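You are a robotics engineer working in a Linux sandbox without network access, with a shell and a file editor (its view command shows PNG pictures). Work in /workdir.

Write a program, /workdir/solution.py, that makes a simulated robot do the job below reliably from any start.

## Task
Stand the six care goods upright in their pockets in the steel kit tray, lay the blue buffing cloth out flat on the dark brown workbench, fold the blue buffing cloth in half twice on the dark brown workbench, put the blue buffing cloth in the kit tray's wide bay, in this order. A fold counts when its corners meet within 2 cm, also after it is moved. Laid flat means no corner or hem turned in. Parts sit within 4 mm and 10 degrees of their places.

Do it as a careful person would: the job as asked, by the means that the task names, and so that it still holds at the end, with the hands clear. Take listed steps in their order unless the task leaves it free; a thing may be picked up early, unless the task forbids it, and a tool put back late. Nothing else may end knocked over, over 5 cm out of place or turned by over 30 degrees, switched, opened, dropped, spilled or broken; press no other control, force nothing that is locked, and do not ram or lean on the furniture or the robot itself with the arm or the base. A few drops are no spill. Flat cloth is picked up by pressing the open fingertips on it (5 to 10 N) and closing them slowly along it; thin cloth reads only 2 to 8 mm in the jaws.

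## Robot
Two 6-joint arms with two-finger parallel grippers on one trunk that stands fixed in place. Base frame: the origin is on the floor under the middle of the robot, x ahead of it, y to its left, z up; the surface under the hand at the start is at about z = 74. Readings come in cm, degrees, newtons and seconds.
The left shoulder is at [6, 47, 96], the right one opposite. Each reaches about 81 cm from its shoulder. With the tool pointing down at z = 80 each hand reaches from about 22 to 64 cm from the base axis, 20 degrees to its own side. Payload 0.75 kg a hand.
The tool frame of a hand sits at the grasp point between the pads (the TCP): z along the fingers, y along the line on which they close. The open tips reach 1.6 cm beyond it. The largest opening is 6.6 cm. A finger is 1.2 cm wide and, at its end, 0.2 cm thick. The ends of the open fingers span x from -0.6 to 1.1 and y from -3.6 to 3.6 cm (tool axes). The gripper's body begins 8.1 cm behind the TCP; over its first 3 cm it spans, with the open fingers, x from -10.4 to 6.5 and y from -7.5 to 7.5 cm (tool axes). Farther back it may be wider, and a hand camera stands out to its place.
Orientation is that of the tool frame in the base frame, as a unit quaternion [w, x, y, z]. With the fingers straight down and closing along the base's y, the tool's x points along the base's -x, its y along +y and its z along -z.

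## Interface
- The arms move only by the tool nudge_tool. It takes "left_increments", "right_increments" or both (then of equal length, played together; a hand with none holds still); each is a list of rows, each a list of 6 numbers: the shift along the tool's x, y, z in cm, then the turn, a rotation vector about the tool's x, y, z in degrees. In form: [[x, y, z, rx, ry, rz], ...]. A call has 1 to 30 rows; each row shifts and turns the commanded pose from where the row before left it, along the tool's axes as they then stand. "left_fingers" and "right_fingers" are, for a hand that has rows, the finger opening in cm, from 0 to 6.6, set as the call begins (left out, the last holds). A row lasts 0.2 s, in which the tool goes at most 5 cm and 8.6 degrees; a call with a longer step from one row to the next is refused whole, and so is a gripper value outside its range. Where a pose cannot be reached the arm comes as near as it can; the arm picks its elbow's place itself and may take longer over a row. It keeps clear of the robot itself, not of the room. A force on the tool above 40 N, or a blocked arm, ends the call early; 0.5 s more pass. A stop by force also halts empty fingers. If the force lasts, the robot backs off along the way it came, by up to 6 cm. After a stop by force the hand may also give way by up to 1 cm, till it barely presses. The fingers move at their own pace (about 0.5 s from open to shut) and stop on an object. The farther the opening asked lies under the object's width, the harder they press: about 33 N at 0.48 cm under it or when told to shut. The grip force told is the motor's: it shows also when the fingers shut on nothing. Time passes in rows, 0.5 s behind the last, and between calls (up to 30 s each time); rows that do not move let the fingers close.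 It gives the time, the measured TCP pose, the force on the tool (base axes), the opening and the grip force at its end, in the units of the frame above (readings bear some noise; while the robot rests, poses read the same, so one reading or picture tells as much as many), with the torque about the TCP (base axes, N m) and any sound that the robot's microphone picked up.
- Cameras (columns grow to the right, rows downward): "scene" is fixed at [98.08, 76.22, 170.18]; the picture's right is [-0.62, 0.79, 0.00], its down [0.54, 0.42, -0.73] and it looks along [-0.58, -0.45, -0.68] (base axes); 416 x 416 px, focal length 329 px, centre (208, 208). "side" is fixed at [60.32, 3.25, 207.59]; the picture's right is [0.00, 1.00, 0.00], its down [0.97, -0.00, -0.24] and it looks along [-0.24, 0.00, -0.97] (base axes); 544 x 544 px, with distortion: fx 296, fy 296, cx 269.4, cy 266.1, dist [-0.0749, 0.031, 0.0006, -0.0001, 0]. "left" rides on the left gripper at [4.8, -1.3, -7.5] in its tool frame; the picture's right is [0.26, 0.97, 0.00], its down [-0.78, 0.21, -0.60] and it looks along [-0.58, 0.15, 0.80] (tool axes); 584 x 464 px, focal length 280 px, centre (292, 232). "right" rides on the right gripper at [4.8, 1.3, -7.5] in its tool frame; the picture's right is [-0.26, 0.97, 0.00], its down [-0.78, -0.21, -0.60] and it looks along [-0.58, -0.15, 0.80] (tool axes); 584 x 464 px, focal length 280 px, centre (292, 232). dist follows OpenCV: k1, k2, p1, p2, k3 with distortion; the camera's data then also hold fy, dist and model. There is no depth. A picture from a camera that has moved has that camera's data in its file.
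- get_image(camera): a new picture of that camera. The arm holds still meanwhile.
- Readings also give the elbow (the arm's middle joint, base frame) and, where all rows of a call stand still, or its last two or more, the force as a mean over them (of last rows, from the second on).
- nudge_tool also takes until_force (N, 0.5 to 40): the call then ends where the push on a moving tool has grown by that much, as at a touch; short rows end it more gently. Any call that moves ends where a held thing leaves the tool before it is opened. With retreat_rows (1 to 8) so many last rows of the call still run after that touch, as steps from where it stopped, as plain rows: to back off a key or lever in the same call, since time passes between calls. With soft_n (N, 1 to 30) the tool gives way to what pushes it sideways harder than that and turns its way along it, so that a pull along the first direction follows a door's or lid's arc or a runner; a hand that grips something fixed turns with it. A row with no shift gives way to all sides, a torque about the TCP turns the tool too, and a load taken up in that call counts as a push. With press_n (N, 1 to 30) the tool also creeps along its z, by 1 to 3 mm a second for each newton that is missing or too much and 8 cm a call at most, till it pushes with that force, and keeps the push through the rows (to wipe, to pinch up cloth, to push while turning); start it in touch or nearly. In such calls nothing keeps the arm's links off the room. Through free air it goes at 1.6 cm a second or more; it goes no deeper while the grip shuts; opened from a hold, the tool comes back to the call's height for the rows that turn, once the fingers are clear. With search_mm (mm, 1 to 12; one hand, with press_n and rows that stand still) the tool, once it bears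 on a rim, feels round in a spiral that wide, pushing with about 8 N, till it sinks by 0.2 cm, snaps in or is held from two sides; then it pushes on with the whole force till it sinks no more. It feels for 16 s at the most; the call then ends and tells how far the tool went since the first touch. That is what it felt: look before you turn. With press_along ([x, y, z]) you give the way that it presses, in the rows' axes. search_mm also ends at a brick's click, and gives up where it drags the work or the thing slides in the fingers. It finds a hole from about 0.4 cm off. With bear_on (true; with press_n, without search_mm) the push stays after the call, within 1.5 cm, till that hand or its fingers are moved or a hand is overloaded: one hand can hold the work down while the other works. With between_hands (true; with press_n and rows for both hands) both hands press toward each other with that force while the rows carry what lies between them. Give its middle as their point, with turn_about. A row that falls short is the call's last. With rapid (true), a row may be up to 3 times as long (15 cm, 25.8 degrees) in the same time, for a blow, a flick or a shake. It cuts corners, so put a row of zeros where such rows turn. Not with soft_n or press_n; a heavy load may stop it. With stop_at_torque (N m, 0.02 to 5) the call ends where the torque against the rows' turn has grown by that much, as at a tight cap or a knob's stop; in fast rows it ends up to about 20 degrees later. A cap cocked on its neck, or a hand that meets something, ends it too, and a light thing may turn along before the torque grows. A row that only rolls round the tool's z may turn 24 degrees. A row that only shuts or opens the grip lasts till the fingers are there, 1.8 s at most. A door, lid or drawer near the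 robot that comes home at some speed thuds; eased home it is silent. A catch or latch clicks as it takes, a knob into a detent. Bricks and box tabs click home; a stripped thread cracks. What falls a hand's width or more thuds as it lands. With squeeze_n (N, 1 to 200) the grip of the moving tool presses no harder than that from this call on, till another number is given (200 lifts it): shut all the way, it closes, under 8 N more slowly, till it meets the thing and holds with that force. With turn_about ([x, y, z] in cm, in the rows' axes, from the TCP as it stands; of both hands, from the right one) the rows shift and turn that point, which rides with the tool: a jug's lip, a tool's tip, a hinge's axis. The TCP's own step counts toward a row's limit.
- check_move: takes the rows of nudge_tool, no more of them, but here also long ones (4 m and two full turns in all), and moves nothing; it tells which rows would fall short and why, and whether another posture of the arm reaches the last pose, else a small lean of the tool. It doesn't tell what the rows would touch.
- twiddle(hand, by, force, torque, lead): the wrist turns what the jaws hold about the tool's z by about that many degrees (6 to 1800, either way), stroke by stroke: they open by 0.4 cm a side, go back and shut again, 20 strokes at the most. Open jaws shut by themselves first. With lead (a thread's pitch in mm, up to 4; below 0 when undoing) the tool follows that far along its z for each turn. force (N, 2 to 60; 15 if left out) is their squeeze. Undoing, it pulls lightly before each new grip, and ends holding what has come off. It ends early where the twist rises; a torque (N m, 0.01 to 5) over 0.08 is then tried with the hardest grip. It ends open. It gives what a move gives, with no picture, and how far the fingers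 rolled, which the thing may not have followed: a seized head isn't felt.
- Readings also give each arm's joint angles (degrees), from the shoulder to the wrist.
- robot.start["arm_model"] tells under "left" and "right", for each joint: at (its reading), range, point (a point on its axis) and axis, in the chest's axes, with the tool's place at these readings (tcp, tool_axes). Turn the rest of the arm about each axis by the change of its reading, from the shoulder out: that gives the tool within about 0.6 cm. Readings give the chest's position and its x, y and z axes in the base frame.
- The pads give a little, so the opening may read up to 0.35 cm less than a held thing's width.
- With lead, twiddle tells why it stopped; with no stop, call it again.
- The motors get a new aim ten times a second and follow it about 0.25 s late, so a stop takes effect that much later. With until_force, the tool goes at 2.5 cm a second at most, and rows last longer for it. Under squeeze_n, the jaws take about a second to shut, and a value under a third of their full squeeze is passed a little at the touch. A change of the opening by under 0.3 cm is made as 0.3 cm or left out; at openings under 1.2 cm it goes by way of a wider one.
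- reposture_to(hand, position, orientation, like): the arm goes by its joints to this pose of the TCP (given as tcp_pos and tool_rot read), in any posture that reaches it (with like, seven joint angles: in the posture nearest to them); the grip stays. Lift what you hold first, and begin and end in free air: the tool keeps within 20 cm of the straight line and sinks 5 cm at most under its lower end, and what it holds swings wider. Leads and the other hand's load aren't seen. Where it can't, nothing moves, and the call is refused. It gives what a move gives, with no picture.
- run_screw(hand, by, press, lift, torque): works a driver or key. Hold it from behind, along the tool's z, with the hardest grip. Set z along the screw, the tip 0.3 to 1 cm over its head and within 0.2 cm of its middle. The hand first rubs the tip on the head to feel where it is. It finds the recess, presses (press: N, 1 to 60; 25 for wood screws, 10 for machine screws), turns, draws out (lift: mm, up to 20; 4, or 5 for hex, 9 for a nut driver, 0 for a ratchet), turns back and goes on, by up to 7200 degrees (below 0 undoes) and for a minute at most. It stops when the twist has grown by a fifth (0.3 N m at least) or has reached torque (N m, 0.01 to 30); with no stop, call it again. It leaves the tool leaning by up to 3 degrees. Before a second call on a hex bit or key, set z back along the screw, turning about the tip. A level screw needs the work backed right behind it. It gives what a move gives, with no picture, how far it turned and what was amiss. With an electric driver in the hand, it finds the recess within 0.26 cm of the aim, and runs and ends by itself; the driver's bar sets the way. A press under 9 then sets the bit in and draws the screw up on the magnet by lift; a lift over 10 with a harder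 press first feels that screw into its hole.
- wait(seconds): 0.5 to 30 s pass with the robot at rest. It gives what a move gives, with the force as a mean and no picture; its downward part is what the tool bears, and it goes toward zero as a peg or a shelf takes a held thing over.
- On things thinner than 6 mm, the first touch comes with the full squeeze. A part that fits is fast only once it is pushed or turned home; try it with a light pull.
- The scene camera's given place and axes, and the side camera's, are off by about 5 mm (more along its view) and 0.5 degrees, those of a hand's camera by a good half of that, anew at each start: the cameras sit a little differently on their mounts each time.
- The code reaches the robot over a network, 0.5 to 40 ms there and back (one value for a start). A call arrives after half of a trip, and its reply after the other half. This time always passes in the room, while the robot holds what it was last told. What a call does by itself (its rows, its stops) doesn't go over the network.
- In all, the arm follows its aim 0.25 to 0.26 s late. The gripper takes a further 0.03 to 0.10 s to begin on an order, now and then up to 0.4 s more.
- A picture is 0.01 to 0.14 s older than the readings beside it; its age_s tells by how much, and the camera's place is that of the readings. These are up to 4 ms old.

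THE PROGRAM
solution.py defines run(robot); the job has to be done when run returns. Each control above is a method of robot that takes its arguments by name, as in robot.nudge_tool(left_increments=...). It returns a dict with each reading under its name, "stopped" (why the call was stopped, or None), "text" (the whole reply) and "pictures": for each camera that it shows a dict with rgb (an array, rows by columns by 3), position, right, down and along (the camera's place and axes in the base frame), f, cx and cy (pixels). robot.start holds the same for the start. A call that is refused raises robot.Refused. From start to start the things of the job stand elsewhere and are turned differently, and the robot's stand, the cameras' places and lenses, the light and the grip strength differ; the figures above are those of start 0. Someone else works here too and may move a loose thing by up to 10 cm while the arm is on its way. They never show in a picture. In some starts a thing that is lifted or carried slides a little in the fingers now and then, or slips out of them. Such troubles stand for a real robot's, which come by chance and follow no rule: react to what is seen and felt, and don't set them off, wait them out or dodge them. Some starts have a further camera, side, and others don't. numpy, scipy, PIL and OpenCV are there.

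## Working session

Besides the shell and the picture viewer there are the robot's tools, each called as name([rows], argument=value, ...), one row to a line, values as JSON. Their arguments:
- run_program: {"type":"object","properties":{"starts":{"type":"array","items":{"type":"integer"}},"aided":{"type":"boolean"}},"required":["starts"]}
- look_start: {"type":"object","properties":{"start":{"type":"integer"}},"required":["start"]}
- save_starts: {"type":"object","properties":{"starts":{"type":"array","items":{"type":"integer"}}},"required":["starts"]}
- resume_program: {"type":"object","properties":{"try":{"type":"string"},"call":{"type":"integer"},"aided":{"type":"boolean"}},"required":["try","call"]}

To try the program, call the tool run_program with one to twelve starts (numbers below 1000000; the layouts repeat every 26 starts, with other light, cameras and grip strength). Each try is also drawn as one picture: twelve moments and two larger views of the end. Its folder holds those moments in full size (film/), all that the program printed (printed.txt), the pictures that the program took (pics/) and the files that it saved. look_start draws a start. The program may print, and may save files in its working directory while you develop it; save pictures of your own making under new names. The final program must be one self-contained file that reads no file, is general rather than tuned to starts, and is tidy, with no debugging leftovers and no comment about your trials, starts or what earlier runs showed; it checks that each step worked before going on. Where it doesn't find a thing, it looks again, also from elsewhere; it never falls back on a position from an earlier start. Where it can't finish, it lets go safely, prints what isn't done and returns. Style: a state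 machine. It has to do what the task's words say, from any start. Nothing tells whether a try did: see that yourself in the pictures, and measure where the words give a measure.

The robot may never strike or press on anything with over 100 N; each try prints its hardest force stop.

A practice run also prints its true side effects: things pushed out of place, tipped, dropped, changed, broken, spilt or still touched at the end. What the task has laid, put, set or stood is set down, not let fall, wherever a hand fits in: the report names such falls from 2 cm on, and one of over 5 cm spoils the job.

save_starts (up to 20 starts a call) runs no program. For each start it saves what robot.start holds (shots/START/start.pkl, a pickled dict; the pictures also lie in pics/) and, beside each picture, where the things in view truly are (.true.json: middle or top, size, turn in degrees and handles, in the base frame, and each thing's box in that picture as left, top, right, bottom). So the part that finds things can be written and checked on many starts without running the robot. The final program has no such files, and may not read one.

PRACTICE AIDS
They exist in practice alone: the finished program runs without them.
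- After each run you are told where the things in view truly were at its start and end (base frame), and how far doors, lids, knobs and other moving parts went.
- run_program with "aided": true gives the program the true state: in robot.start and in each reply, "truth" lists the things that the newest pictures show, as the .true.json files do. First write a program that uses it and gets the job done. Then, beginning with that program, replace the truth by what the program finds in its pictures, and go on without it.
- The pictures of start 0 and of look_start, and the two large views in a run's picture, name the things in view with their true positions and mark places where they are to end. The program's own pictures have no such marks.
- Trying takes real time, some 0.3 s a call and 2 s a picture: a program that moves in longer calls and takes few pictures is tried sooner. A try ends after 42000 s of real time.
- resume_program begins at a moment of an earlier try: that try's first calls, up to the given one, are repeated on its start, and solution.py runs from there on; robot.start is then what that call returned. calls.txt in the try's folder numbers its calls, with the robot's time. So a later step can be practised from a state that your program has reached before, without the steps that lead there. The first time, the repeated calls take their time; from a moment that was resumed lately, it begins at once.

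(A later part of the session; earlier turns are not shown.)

```bash
cd /workdir && sed -n 1,300p src/h_hold.py
```

```text
# ---------------------------------------------------------------- holding the cloth

FINGERTIP = vec(0.35, 0, TIP)
JOINT_SOFTNESS = vec(0.16, 0.16, 0.19, 0.5, 0.5, 0.5)
LEANS = np.arange(0.0, 72.0)
SPREAD, SWEEP = 4.0, 1.5


def tips_at(point, R):
    return Pose(point - R @ FINGERTIP, R)


def lean_needed(arm, point, R, axis, reach):
    """The least turn of the tool about `axis` through its tips that brings the wrist within `reach`."""
    back = R @ (arm.model.wrist - FINGERTIP)
    along, angles = axis * (axis @ back), np.radians(LEANS)[:, None]
    wrists = point + along + (back - along) * np.cos(angles) + np.cross(axis, back) * np.sin(angles)
    wrists = arm.base_fault(arm.errors).local(wrists)
    bent = arm.model.posture(wrists)[:, 1] - arm.errors[1] < arm.model.limits[1, 1] - 2.5
    easy = bent & (np.linalg.norm(wrists - arm.shoulder, axis=1) < reach)
    return LEANS[easy.argmax() if easy.any() else -1]


def reaching(arm, point, R):
    """The tool with its tips at the point and axes R, leaning away from its shoulder as far as it has to."""
    axis = np.cross(unit(flat(point - arm.shoulder)), UP)
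    return tips_at(point, turn(lean_needed(arm, point, R, axis, 57.0) * axis) @ R)


@functools.lru_cache(maxsize=None)
def snug_cloud(opening):
    """The gripper's points without the corners of its body's bounds, which its rail and its brackets leave empty."""
    cloud = gripper_cloud(opening)
    return cloud[(np.abs(cloud[:, :2]) < (4.3, 3.1)).any(1)]


@functools.lru_cache(maxsize=None)
def gripper_tree():
    return spatial.cKDTree(gripper_cloud(SPREAD))


def arms_apart(joints):
    """The gap between the arms at the given joint angles."""
    if len(joints) < 2:
        return np.inf
    tools = [arm.tool_at(q) for arm, q in joints.items()]
    limbs = [np.linspace(tool.apply(arm.model.wrist), arm.model.chain(q + arm.errors[:6])[1][2], 7)
             for tool, (arm, q) in zip(tools, joints.items())]
    hands = gripper_tree().query(tools[0].local(tools[1].apply(gripper_cloud(SPREAD))))[0].min()
    forearms = [gripper_tree().query(tool.local(limb))[0].min() - 5.5 for tool, limb in zip(tools, limbs[::-1])]
    return min(hands, *forearms, spatial.distance.cdist(*limbs).min() - 11)


def passage(world, joints, stages, room=0.3, opening=3.0):
    """The arms' joints after they have gone from `joints` through stages of poses, or None if they cannot."""
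    joints = dict(joints)
    for stage in stages:
        for arm, pose in zip(joints, stage):
            path = arm.line([pose], 3.0, seed=joints[arm])
            if path is None or any(q[4] < 10 or abs(q[5]) > 172 for q in path):
                WHY['joints ' + arm.side] += 1
                return None
            if world.gaps(pose.apply(snug_cloud(opening)))[1:].min() < room:
                WHY['room %s %s' % (arm.side, 'walls foam plate bin rags t t t t t t t'.split()[world.gaps(pose.apply(snug_cloud(opening)))[1:].argmin()])] += 1
                return None
            joints[arm] = path[-1]
        if arms_apart(joints) < 1.5:
            WHY['apart'] += 1
            return None
    return joints


class Pinch:
    """How a hand sets its open fingertips on the cloth round a point, with its camera facing `yaw`.

    It leans about the line of its fingertips as far as reach and room ask; `joints` is None where no lean will do.
    A `roll` lets it reach farther, but then only one fingertip bears."""

    def __init__(self, world, arm, point, yaw, eye_distance=18.0, roll=0.0):
        self.world, self.arm, self.point, self.yaw = world, arm, on_bench(point), yaw
        self.level, self.eye_distance, self.roll = pointing_down(yaw), eye_distance, roll
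        axis, roll_axis = (np.cross(way * np.sign(way @ (self.point - arm.shoulder)), UP) for way in self.level.T[:2])
        rolled = turn(roll * roll_axis) @ self.level
        least, self.joints = lean_needed(arm, self.point, rolled, axis, 57.5), None
        for self.lean in [lean for lean in (least, least + 10, least + 20, least + 30) if lean <= 48] + [-5, -12, -24] * int(least == 0):
            R = turn(self.lean * axis) @ rolled
            edge = vec(0.5 * np.clip(-R[2, 0] / 0.15, -1, 1), 0, 0)
            self.tool = Pose(self.point + 0.2 * UP - R @ (FINGERTIP + edge), R)
            self.gap = min(world.gaps(self.tool.apply(snug_cloud(SPREAD)))[1:].min(), self.tool.apply(GRIPPER[-8:])[:, 2].min() - BENCH - 0.8)
            self.joints = arm.joints_for(self.tool, np.zeros(6)) if self.gap > 0.8 else None
            if self.joints is not None:
                break

    def shifted(self, shift):
        return Pinch(self.world, self.arm, self.point + shift, self.yaw, self.eye_distance, self.roll)

    def nudged(self, shift):
        """The shifted pinch if the hand reaches it, else this one."""
        pinch = self.shifted(shift)
        return self if pinch.joints is None else pinch

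    def sideways(self, way):
        """The direction in which the fingers close, as far as it goes that way."""
        closing = self.level[:, 1]
        return closing * np.clip(1.5 * closing @ unit(way), -1, 1)

    def pressing(self, force):
        """Joints at which the fingertips bear down with about that force."""
        return self.joints - 0.46 * force * JOINT_SOFTNESS * self.arm.model.jacobian(self.joints)[1][2]

    def lookout_joints(self):
        """Joints above the pinch at which the camera looks at its place, or None."""
        tool = Pose(self.point - self.tool.R @ self.arm.mount.apply(self.eye_distance * unit((0, -0.4, 1))), self.tool.R)
        for height in (8, 11, 14):
            tool = tool.shifted(over(BENCH + height, tool.apply(FINGERTIP)[2]) * UP)
            if self.world.gaps(tool.apply(gripper_cloud(OPEN))).min() > 1.0:
                return self.arm.joints_for(tool, self.joints)
        return None

    def cost(self):
        """How awkward the pinch is; infinite where the hand does not reach or fit, with some reach to spare."""
        if self.joints is None or abs(self.joints[5]) > 165 or self.joints[4] < 12 or self.lookout_joints is None \
                or self.shifted(1.8 * unit(flat(self.point - self.arm.shoulder))).joints is None:
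            return np.inf
        return (self.lean / 25) ** 2 + 0.6 * over(2.5, self.gap) + over(abs(self.joints[5]), 90) / 60


class Carry:
    """One or two hands that carry the cloth together, to stations: their middle's x, y and z, their turn and their span.

    A single hand leads the cloth away from a point `behind` it."""

    def __init__(self, pinches, behind=None):
        self.pinches, self.arms = pinches, [pinch.arm for pinch in pinches]
        self.behind = behind
        self.middle = np.mean([pinch.point for pinch in pinches], axis=0)
        self.line = pinches[0].point - (pinches[-1].point if behind is None else behind)
        self.station = vec(*self.middle[:2], BENCH + 2.2, 0, norm(pinches[0].point - pinches[-1].point))

    def tips(self, station):
        return [station[:3] + about_z(station[3]) @ unit(pinch.point - self.middle) * station[4] / 2 for pinch in self.pinches]

    def stages(self, stations, step=4.0):
        """The tools' poses on the way through the stations."""
        fine = [self.station]
        for end in stations:
            change = np.abs(end - fine[-1])
            fine += list(np.linspace(fine[-1], end, int(max(norm(change[:3]), change[3] / 3, change[4] / 2) / step) + 2)[1:])
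        return [[reaching(pinch.arm, tip, about_z(station[3]) @ pinch.level) for pinch, tip in zip(self.pinches, self.tips(station))]
                for station in fine[1:]]

    def passable(self, world, stations):
        return passage(world, {pinch.arm: pinch.joints for pinch in self.pinches}, self.stages(stations, 6.0)) is not None


@dataclasses.dataclass
class FaceGrip:
    """How a hand takes all the layers of a folded cloth near an open corner, `inset` from its `side` and `depth` inside its hem.

    A stroke raises the end into an arch. The hand then lies over, slides its lower finger in under the arch and shuts.
    It is `raised` through stations: how far inside the hem, how high, and how far lying over."""

    world: World
    arm: Arm
    stroker: Arm
    corner: np.ndarray
    inward: np.ndarray
    side: np.ndarray
    inset: float
    depth: float
    gathered: float
    raised: tuple
    facing: float
    askew: float

    ROLL, GAPE = 60.0, 6.0

    def __post_init__(self):
        self.hem = self.corner - self.inset * self.side
        self.way = about_z(self.askew * np.cross(self.side, self.inward)[2]) @ self.inward
        self.level, self.axis = pointing_down(heading(self.way) + self.facing), np.cross(self.way, UP)

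    def stroke(self):
        deep = (1.4 + OPEN / 2 * abs(self.way @ self.side)) / (self.way @ self.inward)
        return Pinch(self.world, self.stroker, self.hem + deep * self.way, heading(self.way) + 180 * (self.stroker is not self.arm), 20.0)

    def shifted(self, shift):
        return dataclasses.replace(self, corner=self.corner + shift)

    def pose(self, point, roll, spin=0.0):
        """The tool with its tips at a point, lying over by `roll` and turned about the vertical by `spin`."""
        return reaching(self.arm, point, about_z(spin) @ turn(roll * self.axis) @ self.level)

    def lower_tip(self, depth, height):
        """The open tool lying over with its lower fingertip so far inside the hem and above the bench."""
        R = turn(self.ROLL * self.axis) @ self.level
        return Pose(self.hem + depth * self.way + height * UP - R @ (FINGERTIP - vec(0, np.sign(R[2, 1]) * self.GAPE / 2, 0)), R)

    def tip_of(self, tool):
        """How far inside the hem and above the bench the open tool's lower fingertip is."""
        tip = tool.apply(FINGERTIP - vec(0, np.sign(tool.R[2, 1]) * self.GAPE / 2, 0)) - self.hem
        return vec(tip @ self.way, tip[2])

    def lying_over(self):
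        return [self.pose(self.hem - 3 * self.way + 5 * UP, 0.5 * self.ROLL), self.lower_tip(-2.2, 1.5), self.lower_tip(-1.6, 0.5)]

    def shut(self):
        return tips_at(self.hem + self.depth * self.way + 1.1 * UP, turn(48 * self.axis) @ self.level)

    def raising(self):
        return [self.pose(self.hem + inside * self.inward + height * UP, roll) for inside, height, roll in self.raised]

    def left_behind(self, view):
        """Whether a view shows a layer still lying where the raised end lay."""
        steps = box_points(np.arange(0.4, 2.9, 0.3), np.arange(-2.6, 3.6, 0.4), (0,))[:, :2]
        points = self.hem + 0.2 * UP + steps @ np.array([self.inward, self.side])
        cloth = on_chart(cloth_chart(view, CLOTH_POINTS), points)[view.shows(view.project(points))]
        P('  behind %.2f shown %.2f' % (cloth.sum() / max(len(cloth), 1), len(cloth) / len(points))); LOG[-1].update(tag='raised', zone=points)
        return cloth.sum() > 0.3 * len(cloth) + 3

    def joints_when_in(self):
        """The joints with the finger under the arch, or None if the hand does not reach or fit on the way there."""
        if not np.isfinite(self.stroke.cost):
            WHY['stroke ' + self.arm.side] += 1
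            return None
        poses = [*self.lying_over(), self.lower_tip(-1.1, -0.1), self.lower_tip(self.depth, 0.5)]
        joints = self.arm.joints_for(poses[0], np.zeros(6))
        return None if joints is None else passage(self.world, {self.arm: joints}, [[pose] for pose in poses], 1.0)


class Hands:
    """What the hands do with the cloth."""

    def __init__(self, body, calibration):
        self.body, self.calibration = body, calibration
        self.taken_at, self.pinches, self.blanks = {}, {}, {}

    def outlook(self, arm, joints):
        """The view that the open hand would have at these joints."""
        if arm not in self.blanks:
            self.body.set_fingers([arm], OPEN, squeeze_n=200)
            self.blanks[arm] = self.body.look(arm)
        view = copy.copy(self.blanks[arm])
        view.pose = arm.camera_at(joints)[0]
        return view

    def overlook(self, arm, points, clear=82.0):
        """Joints from which a hand sees all the points as well as it can."""
        aims = points.mean(0) + box_points((-4, 0, 4), (-4, 0, 4), (0,))[::2]
        options = [q for aim in aims for q in arm.viewpoints(aim, (22, 27, 33, 40), clear)]
        if not options:
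            raise Trouble("the %s hand cannot see the cloth" % arm.side)
        return max(options, key=lambda q: np.log(sharpness(self.outlook(arm, q), points) + 1e-4).sum())

    def look_from(self, arm, joints):
        self.body.rise(arm, 84)
        self.body.travel(arm, joints, 86, OPEN)
        return self.body.look(arm)

    def look_for(self, sheet, arm, joints, point, radius):
        """Look from these joints. Returns the view and how far from its charted place it shows the cloth round a point."""
        view = self.look_from(arm, joints)
        shift = sheet.offset(view, point, radius)
        if shift is None:
            raise Trouble("the cloth does not lie as it was seen")
        return view, shift

    def over_corner(self, arm, corner, inward, side, clear=82.0):
        """Joints from which a hand sees the cloth's corner well."""
        steps = np.arange(-2.5, 9, 1.4)
        return self.overlook(arm, corner + box_points(steps, steps, (0,))[:, :2] @ np.array([inward, -side]), clear)

    def glance(self, sheet, arm, corner, inward, side):
        """Look from above the cloth's corner. Returns the view and how far from its charted place it shows it."""
        self.body.park(self.body.other(arm))
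        return self.look_for(sheet, arm, self.over_corner(arm, corner, inward, side), corner, 6.0)

    def sight(self, sheet, pinch, point):
        """From above a pinch, see how far from its charted place the cloth round a point lies."""
        return self.look_for(sheet, pinch.arm, pinch.lookout_joints, point, 6.0)[1]

    def sight_line(self, sheet, pinch, hem, guide):
        """The same for a pinch on the flat cloth's short hem, which `guide` leads to its place beside a white line."""
        view, shift = self.look_for(sheet, pinch.arm, pinch.lookout_joints, hem, 17.0)
        return shift + guide(view, pinch.point + shift + 0.7 * unit(pinch.point - hem) + 0.2 * UP, 2.3)

    def press(self, pinch, opening, force):
        """Set the fingertips down on the cloth; on the bench, that also tells how high they truly are."""
        body, arm = self.body, pinch.arm
        if pinch.joints is None:
            raise Trouble("the %s hand does not reach the cloth" % arm.side)
        body.move(arm, [pinch.tool.shifted(4 * UP), pinch.tool.shifted(1.2 * UP)], 2.5, opening)
        body.settle([arm], 0.22)
        self.slide([pinch], None, force)
        P('  pressed', arm.side, 'lean', pinch.lean, (arm.tool.p - pinch.tool.p).round(1), 'F', arm.force[2])
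```

```bash
cd /workdir && sed -n 300,530p src/h_hold.py
```

```text
        P('  pressed', arm.side, 'lean', pinch.lean, (arm.tool.p - pinch.tool.p).round(1), 'F', arm.force[2])
        if pinch.world.level_at(pinch.point) == BENCH:
            self.calibration.touch(arm, arm.tool.p[2] - pinch.tool.p[2] - 0.1)

    def slide(self, pinches, opening, force):
        """Set the fingers' opening while the hands go on to pinches close by, bearing down."""
        paths = {pinch.arm: np.linspace(pinch.arm.goal, pinch.pressing(force), 5)[1:] for pinch in pinches}
        self.body.follow(paths, opening, free=False, squeeze_n=60)

    def press_astride(self, pinch, force, guide):
        """Set the fingertips down, and again until `guide` sees them in their place. Returns the pinch then."""
        self.press(pinch, CELL, force)
        for _ in range(3):
            shift = guide(self.body.look(pinch.arm), pinch.arm.tool.apply(FINGERTIP), 1.3)
            P('  centre', shift[:2].round(2))
            if norm(shift) < 0.22:
                break
            pinch = pinch.nudged(0.8 * shift)
            self.press(pinch, CELL, force)
        return pinch

    def pinch(self, pinch, inward, guide=None):
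        """Press the open fingertips on the cloth, draw the outer one to the inner one and lift a little. Returns the pinch then.

        The closing fingers push the soft arm aside. It lifts from where it then is, since springing back would pleat the cloth."""
        body, arm = self.body, pinch.arm
        for force, least in ((7, 0.16), (9, 0.12)):
            if guide:
                pinch = self.press_astride(pinch, force, guide)
            else:
                self.press(pinch, SPREAD, force)
            shut = pinch.nudged(pinch.sideways(inward) * SPREAD / 2)
            self.taken_at[arm] = shut.tool
            with contextlib.suppress(Slip):
                self.slide([shut], 0.0, force)
            P('  aside', flat(arm.tool.p - shut.tool.p)[:2], (arm.tool.p - shut.tool.p)[2].round(2))
            shut = shut.nudged(flat(arm.tool.p - shut.tool.p))
            with contextlib.suppress(Slip):
                body.follow({arm: [shut.pressing(4)] + (arm.line([shut.tool.shifted(2 * UP)], 1.0, seed=shut.joints) or [])}, 0.0, free=False)
            P('  pinched', arm.side, arm.opening, flat(arm.tool.p - shut.tool.p)[:2])
            if self.holding(arm, least):
                self.pinches[arm] = shut
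                return shut
        raise Trouble("the %s hand does not get hold of the cloth" % arm.side)

    def arch(self, grip):
        """Gather the end into an arch that is high enough to stand by itself."""
        body, arm = self.body, grip.stroker
        self.press(grip.stroke, OPEN, 5.5)
        with contextlib.suppress(Slip):
            body.follow({arm: [arm.goal] * 2}, grip.gathered, free=False, squeeze_n=200)
        with contextlib.suppress(Slip):
            body.move(arm, [grip.stroke.tool.shifted(1.3 * UP)], 1.0, grip.gathered + 0.5, free=False)
        body.move(arm, [grip.stroke.tool.shifted(3.5 * UP)], 1.5, OPEN, free=False)

    def smooth(self, pinch, opening):
        """Press the fingertips astride an arch and part them, so that it lies flat again."""
        self.set_down_on(pinch, opening)
        self.body.follow({pinch.arm: [pinch.arm.goal] * 3}, OPEN, free=False)
        self.body.move(pinch.arm, [pinch.tool.shifted(4 * UP)], 1.5, free=False)

    def smooth_along(self, world, arm, point, way):
        """The same at a point, with the fingers parting that way, if the hand reaches it."""
        pinches = [Pinch(world, arm, point, heading(way) + facing) for facing in (90, -90)]
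        pinches = [pinch for pinch in pinches if pinch.joints is not None and world.gaps(pinch.tool.apply(snug_cloud(OPEN)))[1:].min() > -0.1]
        P('  smooth', len(pinches))
        if pinches:
            self.smooth(min(pinches, key=lambda pinch: abs(pinch.joints[5] - arm.goal[5])), 3.6)

    def trace(self, world, arm, point, inward, stations):
        """Lead the shut fingertips through stations, each so far inward from a point and so high above it, if the hand fits there."""
        body, other = self.body, self.body.other(arm)
        for lean, yaw in itertools.product((0, 7, 14), heading(point - arm.shoulder) + vec(0, 45, -45, 90, -90, 135, -135)):
            above, *poses = (reaching(arm, point + inside * inward + height * UP, turn(vec(0, lean, 0)) @ pointing_down(yaw))
                             for inside, height in ((stations[0][0], 10), *stations, (stations[-1][0], 10)))
            joints = arm.joints_for(above, np.zeros(6))
            if joints is not None and passage(world, {arm: joints, other: other.goal}, [[pose] for pose in poses], 0.3, 1.0):
                body.rise(arm, 84)
                body.travel(arm, joints, 84, 0.8)
                body.move(arm, poses[:1], 2.0)
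                body.settle([arm], 0.25, 2)
                P('  pat', arm.side, lean, (arm.tool.p - poses[0].p).round(1), arm.force[2])
                body.move(arm, poses[1:-1], 0.7, free=False)
                P('  pat', arm.side, (arm.tool.p - poses[-2].p).round(1), arm.force[2])
                body.move(arm, poses[-1:], 2.0, free=False)
                return
        P('  no pat')

    def pat(self, world, arm, corner, inward, start):
        """Sweep a corner that may stand up or lie folded over outward, from so far inside it, and press it down."""
        self.trace(world, arm, corner, inward, ((start, 1.1), (start - 0.7, 0.9), (0.8, 0.9), (0.8, 0.0)))

    def stroke(self, pinches, force):
        """Take a hand that bears on the cloth along through pinches, and lift it."""
        arm, last = pinches[0].arm, pinches[-1].tool
        self.body.follow({arm: [pinch.pressing(force) for pinch in pinches + pinches[-1:]]}, free=False)
        P('  stroke', arm.side, (arm.tool.p - last.p).round(1))
        self.body.move(arm, [last.shifted(2 * UP), last.shifted(5 * UP)], 1.5, free=False)

    def slide_under(self, grip):
        """Feel for the bench with the lower finger, and slide it along the bench in under the arch."""
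        body, arm = self.body, grip.arm
        body.settle([arm], 0.2)
        CLOTH('arch', grip)
        body.move(arm, [grip.lower_tip(-1.4, -0.8)], 0.4, free=False)
        floor = grip.tip_of(arm.tool)[1]
        P('  touch', grip.tip_of(arm.tool), arm.force)
        body.move(arm, [grip.lower_tip(-1.2, floor - 0.25), grip.lower_tip(grip.depth - 1.1, floor - 0.25)], 0.5, free=False)
        P('  slid', grip.tip_of(arm.tool), arm.force)
        lag = np.clip(grip.depth - 1.1 - grip.tip_of(arm.tool)[0], 0, 1.2)
        body.move(arm, [grip.lower_tip(grip.depth - 1.1 + lag, floor - 0.1), grip.lower_tip(grip.depth, floor + 0.6)], 0.5, free=False)
        P('  in', grip.tip_of(arm.tool))

    def shut_on(self, grip, thickness):
        """Lie over, slide in, shut the fingers and raise the end. It is let go again if it is thinner than that or a layer stays behind."""
        body, arm = self.body, grip.arm
        body.move(arm, grip.lying_over(), 2.5, grip.GAPE)
        self.slide_under(grip)
        body.follow({arm: arm.line([grip.shut()], 1.0, 3)}, 0.0, free=False)
        CLOTH('shut %.2f' % arm.opening, grip)
        held = arm.opening
        if thickness < held < 2.0:
            body.move(arm, grip.raising(), 2.0, free=False)
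            if held > thickness + 0.04 or not grip.left_behind(body.look(arm)):
                CLOTH('raised %.2f' % arm.opening, grip, False)
                self.taken_at[arm], self.pinches[arm] = grip.shut(), None
                return
            CLOTH('raised %.2f' % arm.opening, grip, False)
            body.move(arm, grip.raising()[-2::-1] + [grip.shut()], 1.5, free=False)
        body.follow({arm: arm.line([grip.lower_tip(grip.depth - 0.5, 0.6)], 1.0, 3)}, grip.GAPE, free=False)
        raise Trouble("the fingers, at %.2f cm, do not hold all the layers" % held)

    def take_by_faces(self, sheet, grip, thickness):
        """Take a folded cloth's end, each hand after a look of its own, or else leave it smooth. Returns the grip as it then is."""
        body, arm, stroker = self.body, grip.arm, grip.stroker
        own = None if stroker is arm else self.glance(sheet, arm, grip.corner, grip.inward, grip.side)[1]
        body.park(body.other(stroker))
        stroked = grip.shifted(self.sight(sheet, grip.stroke, grip.corner))
        self.arch(stroked)
        grip = stroked if own is None else grip.shifted(own)
        try:
            if own is not None:
                body.park(stroker)
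                body.travel(arm, arm.joints_for(grip.lying_over()[0].shifted(5 * UP), np.zeros(6)), 86)
            self.shut_on(grip, thickness)
        except Trouble:
            if arm.tool.p[2] < BENCH + 6:
                body.move(arm, [grip.lower_tip(-2.2, 1.4), grip.lying_over()[0]], 1.0, grip.GAPE, free=False)
            body.park(body.other(stroker))
            self.smooth(stroked.stroke, 2.5)
            raise
        return grip

    def set_down_on(self, pinch, opening, force=4.5):
        """Come over a pinch and bear on the cloth there with the open fingertips."""
        self.body.rise(pinch.arm, 82)
        above = (pinch.arm.joints_for(pinch.tool.shifted(height * UP), pinch.joints) for height in (10, 7, 5, 4))
        self.body.travel(pinch.arm, next((q for q in above if q is not None), None), 84, opening)
        self.press(pinch, opening, force)

    def lay_down(self, arm, laying, leaving):
        """Take the cloth through the poses, open the fingers and withdraw."""
        self.body.move(arm, laying, 2.0, free=False)
        if not self.holding(arm):
            raise Trouble("the cloth has left the fingers")
        self.body.follow({arm: arm.line([laying[-1].shifted(0.45 * UP)], 1.0, 2)}, 2.2, free=False)
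        self.taken_at.clear()
        self.body.move(arm, leaving, 1.5, free=False)

    def holding(self, arm, least=0.12):
        return arm in self.taken_at and least < arm.opening < 2.0

    def carry(self, carry, stations, step=2.5):
        self.body.move_both(dict(zip(carry.arms, zip(*carry.stages(stations)))), step, free=False)
        carry.station = stations[-1]
        if not all(self.holding(arm) for arm in carry.arms):
            raise Trouble("the cloth has left the fingers")

    def stretch(self, carry, step, most):
        """Part the hands until the cloth between them holds them back; let it come to rest at that span, and return it."""
        while True:
            span = norm(np.subtract(*[arm.tool.apply(FINGERTIP) for arm in carry.arms]))
            P('  span %.1f lag %.2f' % (span, carry.station[4] - span))
            step = 1.2 if carry.station[4] - span > 0.45 else step
            if carry.station[4] - span > 0.75 or carry.station[4] + step > most:
                break
            self.carry(carry, [carry.station + vec(0, 0, 0, 0, step)])
        self.carry(carry, [vec(*carry.station[:4], span)])
        self.body.wait(1.0)
        return span

    def iron(self, strokes):
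        """Land the fingertips and part them under pressure, so that the pinched pleats lie flat again."""
        fitting = [all(pinch.joints is not None for pinch in stroke) for stroke in strokes]
        P('  iron', fitting)
        self.body.move_both({landed.arm: [reaching(landed.arm, landed.point + 1.2 * UP, landed.level) if not fits
                                          else landed.tool.shifted(0.4 * UP)] for (landed, _), fits in zip(strokes, fitting)}, 1.5, free=False)
        for pinches, opening in zip(zip(*itertools.compress(strokes, fitting)), (None, SPREAD + 0.4)):
            self.slide(pinches, opening, 4)

    def let_go(self, carry, opening):
        """Open the fingers and draw them up and away."""
        self.body.set_fingers(carry.arms, opening)
        self.taken_at.clear()
        paths = {}
        for arm, tip in zip(carry.arms, carry.tips(carry.station)):
            tool, away = arm.tool_at(arm.goal), unit(flat(arm.shoulder - tip)) * vec(np.clip((tip[0] - 28) / 8, 0, 1), 1, 1)
            paths[arm] = [tool.shifted(3 * UP + away), tool.shifted(10 * UP + 5 * away)]
        self.body.move_both(paths, 1.5, free=False)

    def put_back(self):
        """Lower what the hands hold to where they took it, let go, and rise."""
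        body = self.body
        tools = {arm: tool for arm, tool in self.taken_at.items() if self.holding(arm, 0.02)}
        if tools:
            above = lambda arm: tools[arm].shifted(max(arm.tool.p[2] - tools[arm].p[2], 2) * UP)
            far = [arm for arm in tools if norm(flat(arm.tool.p - tools[arm].p)) > 8]
            if far and len(tools) == 1:
                body.rise(far[0], BENCH + 29)
            for stage in (above, lambda arm: tools[arm].shifted(0.8 * UP)):
                goals = {arm: arm.joints_for(stage(arm), np.zeros(6)) for arm in tools}
                if all(q is not None for q in goals.values()):
                    count = max(len(arm.sweep(q)) for arm, q in goals.items())
                    body.follow({arm: np.linspace(arm.goal, q, 2 * count + 1)[1:] for arm, q in goals.items()}, free=False)
        body.set_fingers(body.arms, SPREAD, squeeze_n=200)
        self.taken_at.clear()
        for arm in body.arms:
            body.rise(arm)
```

```bash
cd /workdir && cat src/i_lay.py
```

```text
# ---------------------------------------------------------------- where and how to lay the cloth

def slant(arm, points, ahead=None):
    """Roughly the sine of the lean with which a hand reaches points on the bench, leaning outward or along `ahead`."""
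    reach = points[..., :2] - arm.shoulder[:2]
    distance = np.linalg.norm(reach, axis=-1)
    along = distance if ahead is None else np.abs((reach * ahead[..., :2]).sum(-1))
    spare = 55.0 ** 2 - distance ** 2 + along ** 2
    return np.maximum(along - np.sqrt(np.abs(spare)) * np.sign(spare), 0) / 21.6


class Berths:
    """The places and headings at which a shape might be laid on the bench, each with its cost.

    In a berth's frame y runs along the shape, to the left, and the hands lay it along x, moving the `way` given by a sign."""

    def __init__(self, world, depth, length, hang, yaw=0.0):
        grid = np.meshgrid(np.arange(28, 62, 1.5), np.arange(-40, 36, 1.5), yaw + np.arange(-36, 37, 6.0), (1, -1), (7.5, 4.0))
        self.x, self.y, self.yaw, self.way, self.drag = (values.ravel() for values in grid)
        self.world, self.depth, self.hang = world, depth, hang
        self.ahead = np.column_stack([np.cos(np.radians(self.yaw)), np.sin(np.radians(self.yaw))])
        self.left = self.ahead[:, ::-1] * (-1, 1)
        self.end = self.way * (depth / 2 - 1.6)
        self.start = self.end - self.way * (hang + self.drag)
        self.cost = ((self.yaw - yaw) / 40) ** 2 + (7.5 - self.drag) / 3
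        across = np.linspace(-length / 2, length / 2, 9)
        room = np.min([on_chart(world.room, self.at(x, y)) for x in np.linspace(-depth / 2, depth / 2, 5) for y in across], 0)
        self.cost += 0.4 * over(4.0, room) ** 2 + 1e3 * (room < 0.8)
        self.keep_clear([self.start - 2 * self.way], across, 2.0)
        for place in world.cramped:
            self.cost += 2 * np.exp(-(np.hypot(self.x - place[0], self.y - place[1]) / 4) ** 2)

    def at(self, x, y):
        return np.column_stack([self.x, self.y]) + self.ahead * np.reshape(x, (-1, 1)) + self.left * np.reshape(y, (-1, 1))

    def keep_clear(self, xs, ys, margin):
        """Charge for points that come near to what stands on the bench."""
        gap = np.min([on_chart(self.world.to_any, self.at(x, y)) for x in xs for y in ys], 0)
        self.cost += 0.5 * over(margin + 1.5, gap) ** 2 + 1e3 * (gap < margin - 1.5)

    def mind_bin(self, x, y):
        """Charge for a hand at a point whose body may come near to the bin."""
        self.cost += 0.25 * over(12.5, on_chart(self.world.to_bin, self.at(x, y))) ** 2

    def reach(self, arm, x, y, weight, ahead=None):
        """The cost of a hand's coming to a point."""
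        points = self.at(x, y)
        sine = slant(arm, points, ahead)
        near = over(25.5, points[:, 0]) + over(26, np.linalg.norm(points - arm.shoulder[:2], axis=1))
        return weight * sine ** 2 + 100 * over(sine, 0.72) + near * min(weight, 4) / 4

    def carried_by(self, arms, span, weight):
        for arm in arms:
            y = arm.sign * span / 2
            self.cost += self.reach(arm, self.start, y, 1.0) + self.reach(arm, self.end, y, weight)
            self.mind_bin(self.end, y)

    def best(self, cost=0.0, count=14):
        """The cheapest berths that differ from each other."""
        cost = self.cost + cost
        for _ in range(count):
            i = cost.argmin()
            if cost[i] > 200:
                return
            frame = Pose(vec(self.x[i], self.y[i], BENCH), about_z(self.yaw[i]))
            yield Lay(frame, self.way[i], self.start[i], self.end[i], self.hang, cost[i])
            near = np.hypot(self.x - self.x[i], self.y - self.y[i]) + np.abs(self.yaw - self.yaw[i]) / 4 < 2.9
            cost = np.where(near & (self.way == self.way[i]), np.inf, cost)


class Lay(collections.namedtuple("Lay", "frame way start end hang cost")):
    """The hanging cloth is lowered along a slope, so that its lower edge lands first and trails."""

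    SHARES = (0.1, 0.25, 0.5, 0.75, 0.9, 1.0)

    def station(self, carry, x, height, span):
        spin = wrap(heading(self.frame.R[:, 1] if len(carry.arms) > 1 else self.way * self.frame.R[:, 0]) - heading(carry.line))
        return vec(*self.frame.apply((x, 0, height)), spin, span)

    def lifting(self, carry, span):
        start = self.station(carry, self.start, self.hang + 3.5, span)
        between = carry.station + (start - carry.station) * vec(0.25, 0.25, 0.7, 0.25, 0.0)
        return [carry.station + vec(0, 0, 4, 0, 0), between, start]

    def lowering(self, carry, span):
        return [self.station(carry, self.start + share * (self.end - self.start), 1.2 + (self.hang - 1.2) * (1 - share ** 1.3), span)
                for share in self.SHARES]

    def ironing(self, carry, span):
        """For each hand, the pinch with which it lands, sweeping its corner out, and the one at which its parted fingers end."""
        strokes, ahead = [], self.way * self.frame.R[:, 0]
        station = self.lowering(carry, span)[-2]
        for held, tip in zip(carry.pinches, carry.tips(station)):
            outward, onward = (unit(tip - station[:3]), 2.3 * ahead) if len(carry.arms) > 1 else (ahead, 0)
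            for roll in (0, 7, 14):
                landed = Pinch(held.world, held.arm, tip - SWEEP * outward + onward, held.yaw + station[3], roll=roll)
                parted = landed.shifted(SWEEP * outward + landed.sideways(outward) * SPREAD / 2 + 2.2 * ahead)
                if landed.joints is not None and parted.joints is not None:
                    break
            strokes.append((landed, parted))
        return strokes


def pinches_near(world, sheet, arm, place, hem):
    """The best few pinches near a place on the outline that have both fingertips on the cloth, with their costs.

    Fingers that close along the `hem` leave the least of it to turn over, and along the weave they hold best."""
    centres = place + box_points(*[np.arange(-8, 8, 0.25)] * 2, (0,))
    distances, found = np.linalg.norm(centres - place, axis=1), {90: [], -90: []}
    for askew in np.arange(-90, 90, 22.5):
        closing = about_z(askew) @ hem
        inside = np.min([on_chart(sheet.depth, centres + side * closing) for side in (-SPREAD / 2 - 0.7, 0, SPREAD / 2 + 0.7)], 0)
        far = distances + 100 * (inside < 1.1)
        awkward = far.min() / 2 + abs(askew) / 60 + 2.2 * sheet.across_weave(place, closing)
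        for facing in found:
            pinch = Pinch(world, arm, centres[far.argmin()], heading(closing) + facing)
            found[facing].append((pinch.cost + awkward, pinch))
    cost = lambda entry: entry[0]
    return sorted([entry for own in found.values() for entry in sorted(own, key=cost)[:2] if cost(entry) < 50], key=cost)


def pinch_pairs(options, count=8):
    """The best pairs of pinches, from two lists with costs, at which the arms keep clear of each other."""
    pairs = sorted(itertools.product(*options), key=lambda pair: pair[0][0] + pair[1][0])
    apart = lambda a, b: min(arms_apart({a.arm: first, b.arm: second}) for first, second in
                             ((a.joints, b.joints), (a.lookout_joints, b.joints), (a.joints, b.lookout_joints)))
    return itertools.islice(((a, b) for (_, a), (_, b) in pairs if apart(a, b) > 2.5), count)


def continuous(pinches):
    """Whether a hand can slide from each of the pinches on to the next."""
    return all(pinch.joints is not None for pinch in pinches) and np.abs(np.diff([pinch.joints for pinch in pinches], axis=0)).max() < 8


def folding_pinches(world, arm, middle, frame):
    """The pinches, with their costs, that a hand can make at the middle of the flat cloth's short hem."""
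    for inset in (2.0, 2.8, 1.4):
        pinches = [Pinch(world, arm, middle - inset * arm.sign * frame.R[:, 1], heading(frame.R[:, 0]) + facing, 25.0) for facing in (-90, 90)]
        if any(np.isfinite(pinch.cost) for pinch in pinches):
            break
    return [(pinch.cost, pinch) for pinch in pinches if np.isfinite(pinch.cost)]


def long_hems(sheet, shunned):
    """Pairs of the outline's tips that may end a long hem that lies on top, with how doubtful each is, the likeliest first."""
    found = []
    for a, b in itertools.combinations(sheet.tips(), 2):
        flaws = [tip.flaw + min(min(angle_between(leg, unit(other.place - tip.place)) for leg in tip.legs) / 30, 1)
                 for tip, other in ((a, b), (b, a))]
        shortfall = LENGTH - norm(a.place - b.place)
        doubt = 0.6 * sum(flaws) + min(flaws) + max((shortfall / 4.5) ** 2, -shortfall) + 6 * (1 - sheet.alignment(a.place, b.place))
        repeated = shunned is not None and norm((a.place + b.place) / 2 - shunned) < 8
        found.append((doubt + 3 * repeated, a.place, b.place))
    return sorted(found, key=lambda entry: entry[0])


def far_ends(sheet):
    """The two points of the outline that are the farthest apart."""
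    distances = spatial.distance.cdist(sheet.outline, sheet.outline)
    return [sheet.outline[i] for i in np.unravel_index(distances.argmax(), distances.shape)]


Spreading = collections.namedtuple("Spreading", "ends carry lay least most turned")


def plan_spreading(world, arms, sheet, ends, is_hem, turn_over=False):
    """How to take the cloth at two ends, stretch it and lay it down again, or None.

    Held by a diagonal, its other two corners then show. Held by a long hem it lies flat, if it keeps the same face up;
    if it is turned over, the held hem stays folded back."""
    berths = Berths(world, WIDTH, LENGTH, 26.0) if is_hem else Berths(world, 23.5, 47.0, 22.0)
    berths.carried_by(arms, 31.5 if is_hem else 39.0, 3.0)
    if is_hem:
        berths.cost += sum(berths.reach(arm, 0, arm.sign * 17.4, 6.0, berths.left) for arm in arms)
        berths.mind_bin(0, -17.4)
    else:
        berths.cost += np.min([berths.reach(arm, -berths.way * 9.5, arm.sign * 5, 4.0) for arm in arms], 0)
    foldable = lambda lay: not is_hem or all(folding_pinches(world, arm, lay.frame.apply((0, arm.sign * y, 0)), lay.frame)
                                             for arm in arms for y in (LENGTH / 2 - 1, LENGTH / 2 + 1))
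    for ends in sorted((ends, ends[::-1]), key=lambda pair: sum(norm(end - arm.shoulder) ** 2 for end, arm in zip(pair, arms))):
        hem = unit(ends[0] - ends[1])
        leading = np.sign((ends[0] - sheet.outline.mean(0)) @ np.cross(hem, UP)) * (-1 if turn_over else 1)
        for pinches in pinch_pairs([pinches_near(world, sheet, arm, end, hem) for arm, end in zip(arms, ends)]):
            carry = Carry(pinches)
            least, most = (carry.station[4] - 5.0, LENGTH - 5.5) if is_hem else (max(carry.station[4] - 5.0, 24.0), 43.0)
            lays = berths.best(1e3 * (berths.way != leading), 40) if is_hem else berths.best(7.0 * (berths.way < 0), 16)
            for lay in itertools.islice(filter(foldable, lays), 12):
                if all(pinch.joints is not None for stroke in lay.ironing(carry, most - 3) for pinch in stroke if is_hem) \
                        and all(carry.passable(world, lay.lifting(carry, least) + lay.lowering(carry, span)) for span in (least, most)):
                    return Spreading(ends, carry, lay, least, most, turn_over)
    return None


class Drawing:
    """Plans how one hand draws the cloth out long across the bench."""

    def __init__(self, world, arms):
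        self.world, self.arms = world, arms
        self.berths = berths = Berths(world, 40.0, 22.0, 35.0, 90.0)
        berths.cost += sum(berths.reach(arm, 19 * arm.sign, 0, 4.0) for arm in arms)
        berths.mind_bin(-19, 0)

    def lay_for(self, carry):
        berths, arm = self.berths, carry.arms[0]
        cost = berths.reach(arm, berths.start, 0, 1.0) + berths.reach(arm, berths.end, 0, 6.0, berths.left)
        spin = wrap(berths.yaw + 90 * (berths.way - 1) - heading(carry.line))
        return next((lay for lay in berths.best(cost + np.abs(spin) / 120, 8)
                     if carry.passable(self.world, high_lifting(carry, lay) + lay.lowering(carry, 0))), None)

    def hold_for(self, sheet, places):
        """The first of the places near which a hand can take the cloth, and the carry that does; or None."""
        for place in places:
            near = sheet.outline[np.linalg.norm(sheet.outline - place, axis=1) < 10]
            inward = unit((near - place).sum(0) + sheet.outline.mean(0) - place + vec(0.01, 0, 0))
            for arm in sorted(self.arms, key=lambda arm: norm(place - arm.shoulder)):
                for _, pinch in pinches_near(self.world, sheet, arm, place, inward)[:3]:
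                    carry = Carry([pinch], pinch.point + 20 * inward)
                    if self.lay_for(carry):
                        return place, carry
        return None


def high_lifting(carry, lay):
    """Stations that lift the cloth straight up before they take it anywhere."""
    start = lay.station(carry, lay.start, lay.hang + 3, 0)
    return [vec(*carry.station[:2], BENCH + lay.hang + 8, 0, 0), start + vec(0, 0, 5, 0, 0), start]


def face_grips(world, arms, corner, inward, side, sizes, askews):
    """The face grips at a corner that the first of the arms has reach and room for, each with its joints when it is in."""
    arm = arms[0]
    for askew, stroker, facing in itertools.product(askews, arms, (90 * arm.sign, -90 * arm.sign)):
        grip = FaceGrip(world, arm, stroker, corner, inward, side, *sizes, facing, askew)
        joints = grip.joints_when_in()
        if joints is not None:
            yield grip, joints


def folding_over(grip, corner):
    """The poses that roll a strip's raised end over and draw it onto the corner at the other end, and those that leave it.

    The hand stays so low that the cloth to either side of it stands up instead of flopping over."""
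    along = unit(corner - grip.corner)
    side = unit(grip.side - along * (grip.side @ along))
    half = norm(corner - grip.corner) / 2
    crease, run = corner - grip.inset * side - half * along, half - grip.depth + V.get("over", -0.1)
    stations = ((-0.46, 5.5, -25), (0, 5.0, -22), (0.44, 4.7, -22), (0.82, 3.7, -22), (0.97, 2.6, -27), (1, 1.2, -40))
    beyond = crease + (run + 3.3) * along
    return ([grip.pose(crease + share * run * along + height * UP, roll) for share, height, roll in stations],
            [grip.pose(beyond + 2.8 * UP, -28), grip.pose(beyond + 10 * UP, -10)])


def plan_second_fold(world, arm, corners, side):
    """The grip with which the right hand folds a strip from one open corner onto the other, or None."""
    sizes = (7.7, 1.55, 3.3, ((3.4, 3.6, 38), (5.9, 5.2, 5)))
    for grip, joints in face_grips(world, [arm], corners[0], unit(corners[1] - corners[0]), side, sizes, (0, 10, -10)):
        if passage(world, joints, [[pose] for pose in itertools.chain([grip.shut()], grip.raising(), *folding_over(grip, corners[1]))]):
            return grip
    return None


def plan_first_fold(world, arms, sheet):
    """How to take the flat cloth by the middles of its short hems and lay it down as a strip, or None.

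    A corner with one white hem curls most readily. The half that has it on the right goes beneath, so that it ends on top, in view."""
    left, right = arms
    frame = sheet.rectangle()[0]
    middles = [(sheet.corner(1, arm.sign)[0] + sheet.corner(-1, arm.sign)[0]) / 2 for arm in arms]
    options = [folding_pinches(world, arm, middle, frame) for arm, middle in zip(arms, middles)]
    berths = Berths(world, WIDTH / 2, LENGTH, 14.5)
    berths.carried_by(arms, LENGTH - 4, 6.0)
    end, hem = LENGTH / 2, -berths.way * WIDTH / 4
    wrist = lambda arm, x, y: np.linalg.norm(berths.at(x, y) - arm.shoulder[:2], axis=1)
    berths.cost += 0.15 * over(wrist(right, 0, end + 8.5), 55.5) ** 2 + 0.15 * over(wrist(right, 0, -end - 17), 53) ** 2
    berths.cost += 0.05 * over(wrist(left, hem * 0.3, end + 13), 52) ** 2 + berths.reach(left, hem * 0.3, end - 1.4, 3.0, berths.left)
    berths.cost += 3 * (berths.drag < 7)
    way = V.get('way') or np.sign(sheet.middle_line(0) * sheet.middle_line(1))
    for sign, offset in ((1, 0.3 * hem), (-1, 0 * hem)):
        berths.keep_clear([offset + x for x in (-6.5, 2, 10.4)], (sign * (end + 10), sign * (end + 15.5)), 1.5)
    for way, plan_on, pinches in itertools.product((way, -way), (plan_stowing_cloth, plan_dragging), pinch_pairs(options, 2)):
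        carry = Carry(pinches)
        for lay in berths.best(1e3 * (berths.way != way), 20):
            side = -lay.way * lay.frame.R[:, 0]
            corners = [lay.frame.apply((0, y, 0)) + side * WIDTH / 4 for y in (-end, end)]
            span = carry.station[4]
            if carry.passable(world, lay.lifting(carry, span) + lay.lowering(carry, span)) \
                    and plan_second_fold(world, right, corners, side) \
                    and plan_on(world, arms, corners[1], -lay.frame.R[:, 1], side):
                return middles, carry, lay
    return None


Stowing = collections.namedtuple("Stowing", "spin carrying laying leaving")


def stowing(grip, way, roll):
    """The poses that carry the folded cloth to the tray's bay, lay it in and leave it.

    The far end lands first and trails. At the last the hand swerves, so that the loose corners trail too and cannot tuck under."""
    tray = grip.world.tray
    spin = wrap(heading(way * tray.R[:, 1]) - heading(grip.inward))
    inward, side = about_z(spin) @ grip.inward, about_z(spin) @ grip.side
    hem = tray.apply((BAY, 0, FLOOR)) - 8.7 * inward + (7.3 - grip.inset) * side
    at = lambda behind, aside, height, lean=roll: grip.pose(hem + (grip.depth + behind) * inward + aside * side + height * UP, lean, spin)
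    stations = ((21, -3.6, 21), (19, -3.0, 18.7), (15, -1.6, 15.5), (11, -0.2, 12), (6.5, 1.4, 8.3), (3, 2.1, 5), (1.2, 1.5, 3.2), (0.3, 0.6, 2), (0, 0, 1.3))
    high = grip.hem + 30 * UP + 8 * grip.way
    across = flat(at(*stations[0]).apply(FINGERTIP) - high)
    carrying = [grip.pose(grip.hem + 15 * UP + 7 * grip.way, 35)]
    carrying += [grip.pose(high + share * across, 35, share * spin) for share in np.linspace(0, 1, 7)]
    return Stowing(spin, carrying, [at(*station) for station in stations], [at(-1.5, 0, 3), at(-2.6, 0, 5.5, 0.8 * roll), at(-2.6, 0, 12, 0.3 * roll)])


def plan_stowing_cloth(world, arms, corner, inward, side, inset=5.5):
    """The left hand's grip on the folded cloth and how it takes it to the bay, or None."""
    for grip, joints in face_grips(world, arms, corner, inward, side, (inset, 2.25, 2.6, ((4.5, 6.0, 45),)), (0, 12)):
        for roll, way in itertools.product((35, 27, 19), sorted((1, -1), key=lambda way: -way * world.tray.R[:, 1] @ inward)):
            plan = stowing(grip, way, roll)
            poses = [grip.shut()] + grip.raising() + plan.carrying + plan.laying + plan.leaving
            if passage(world, joints, [[pose] for pose in poses], 0.1, 1.4):
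                P('  way', way, 'roll', roll)
                return grip, plan
    return None


def plan_dragging(world, arms, corner, inward, side):
    """How a hand, bearing on the folded cloth's middle, slides it to where it can be taken: the pinches on the way, or None."""
    arm_of = lambda along, across: along * QUARTER[1] / 2 * inward + across * QUARTER[0] / 2 * side
    middle, (left, right) = corner + arm_of(1, -1), arms
    berths = Berths(world, *QUARTER, 0.0)
    turns = wrap(berths.yaw - 90 - heading(inward))
    wrist = np.linalg.norm(berths.at(0, QUARTER[1] / 2 + 14) - left.shoulder[:2], axis=1)
    berths.keep_clear((-9, 0, 9), QUARTER[1] / 2 + vec(10, 15.5), 2.0)
    cost = 0.1 * over(wrist, 50) ** 2 + 0.1 * over(30, wrist) ** 2 + berths.reach(right, 0, -3, 6.0) + 1e3 * (berths.way < 0)
    for lay in berths.best(cost + np.hypot(berths.x - middle[0], berths.y - middle[1]) / 10 + np.abs(turns) / 60, 20):
        shift, spin = lay.frame.p - middle, wrap(heading(-lay.frame.R[:, 1]) - heading(inward))
        shares = np.linspace(0, 1, int(max(norm(shift), abs(spin) / 6)) + 3)
        swept = [middle + share * shift + about_z(share * spin) @ arm_of(*signs) for share in shares for signs in itertools.product((-1, 0, 1), repeat=2)]
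        room = on_chart(world.room, np.array(swept))
        if room.min() >= min(room[:9].min(), 1.0) - 0.4 \
                and plan_stowing_cloth(world, arms, lay.frame.p + about_z(spin) @ (corner - middle), about_z(spin) @ inward, about_z(spin) @ side):
            for arm, yaw in itertools.product((right, left), heading(inward) + vec(0, 180, 90, -90)):
                pinches = [Pinch(world, arm, middle + share * shift, yaw + share * spin) for share in shares]
                if continuous(pinches) and np.isfinite(pinches[0].cost):
                    return pinches
    return None
```

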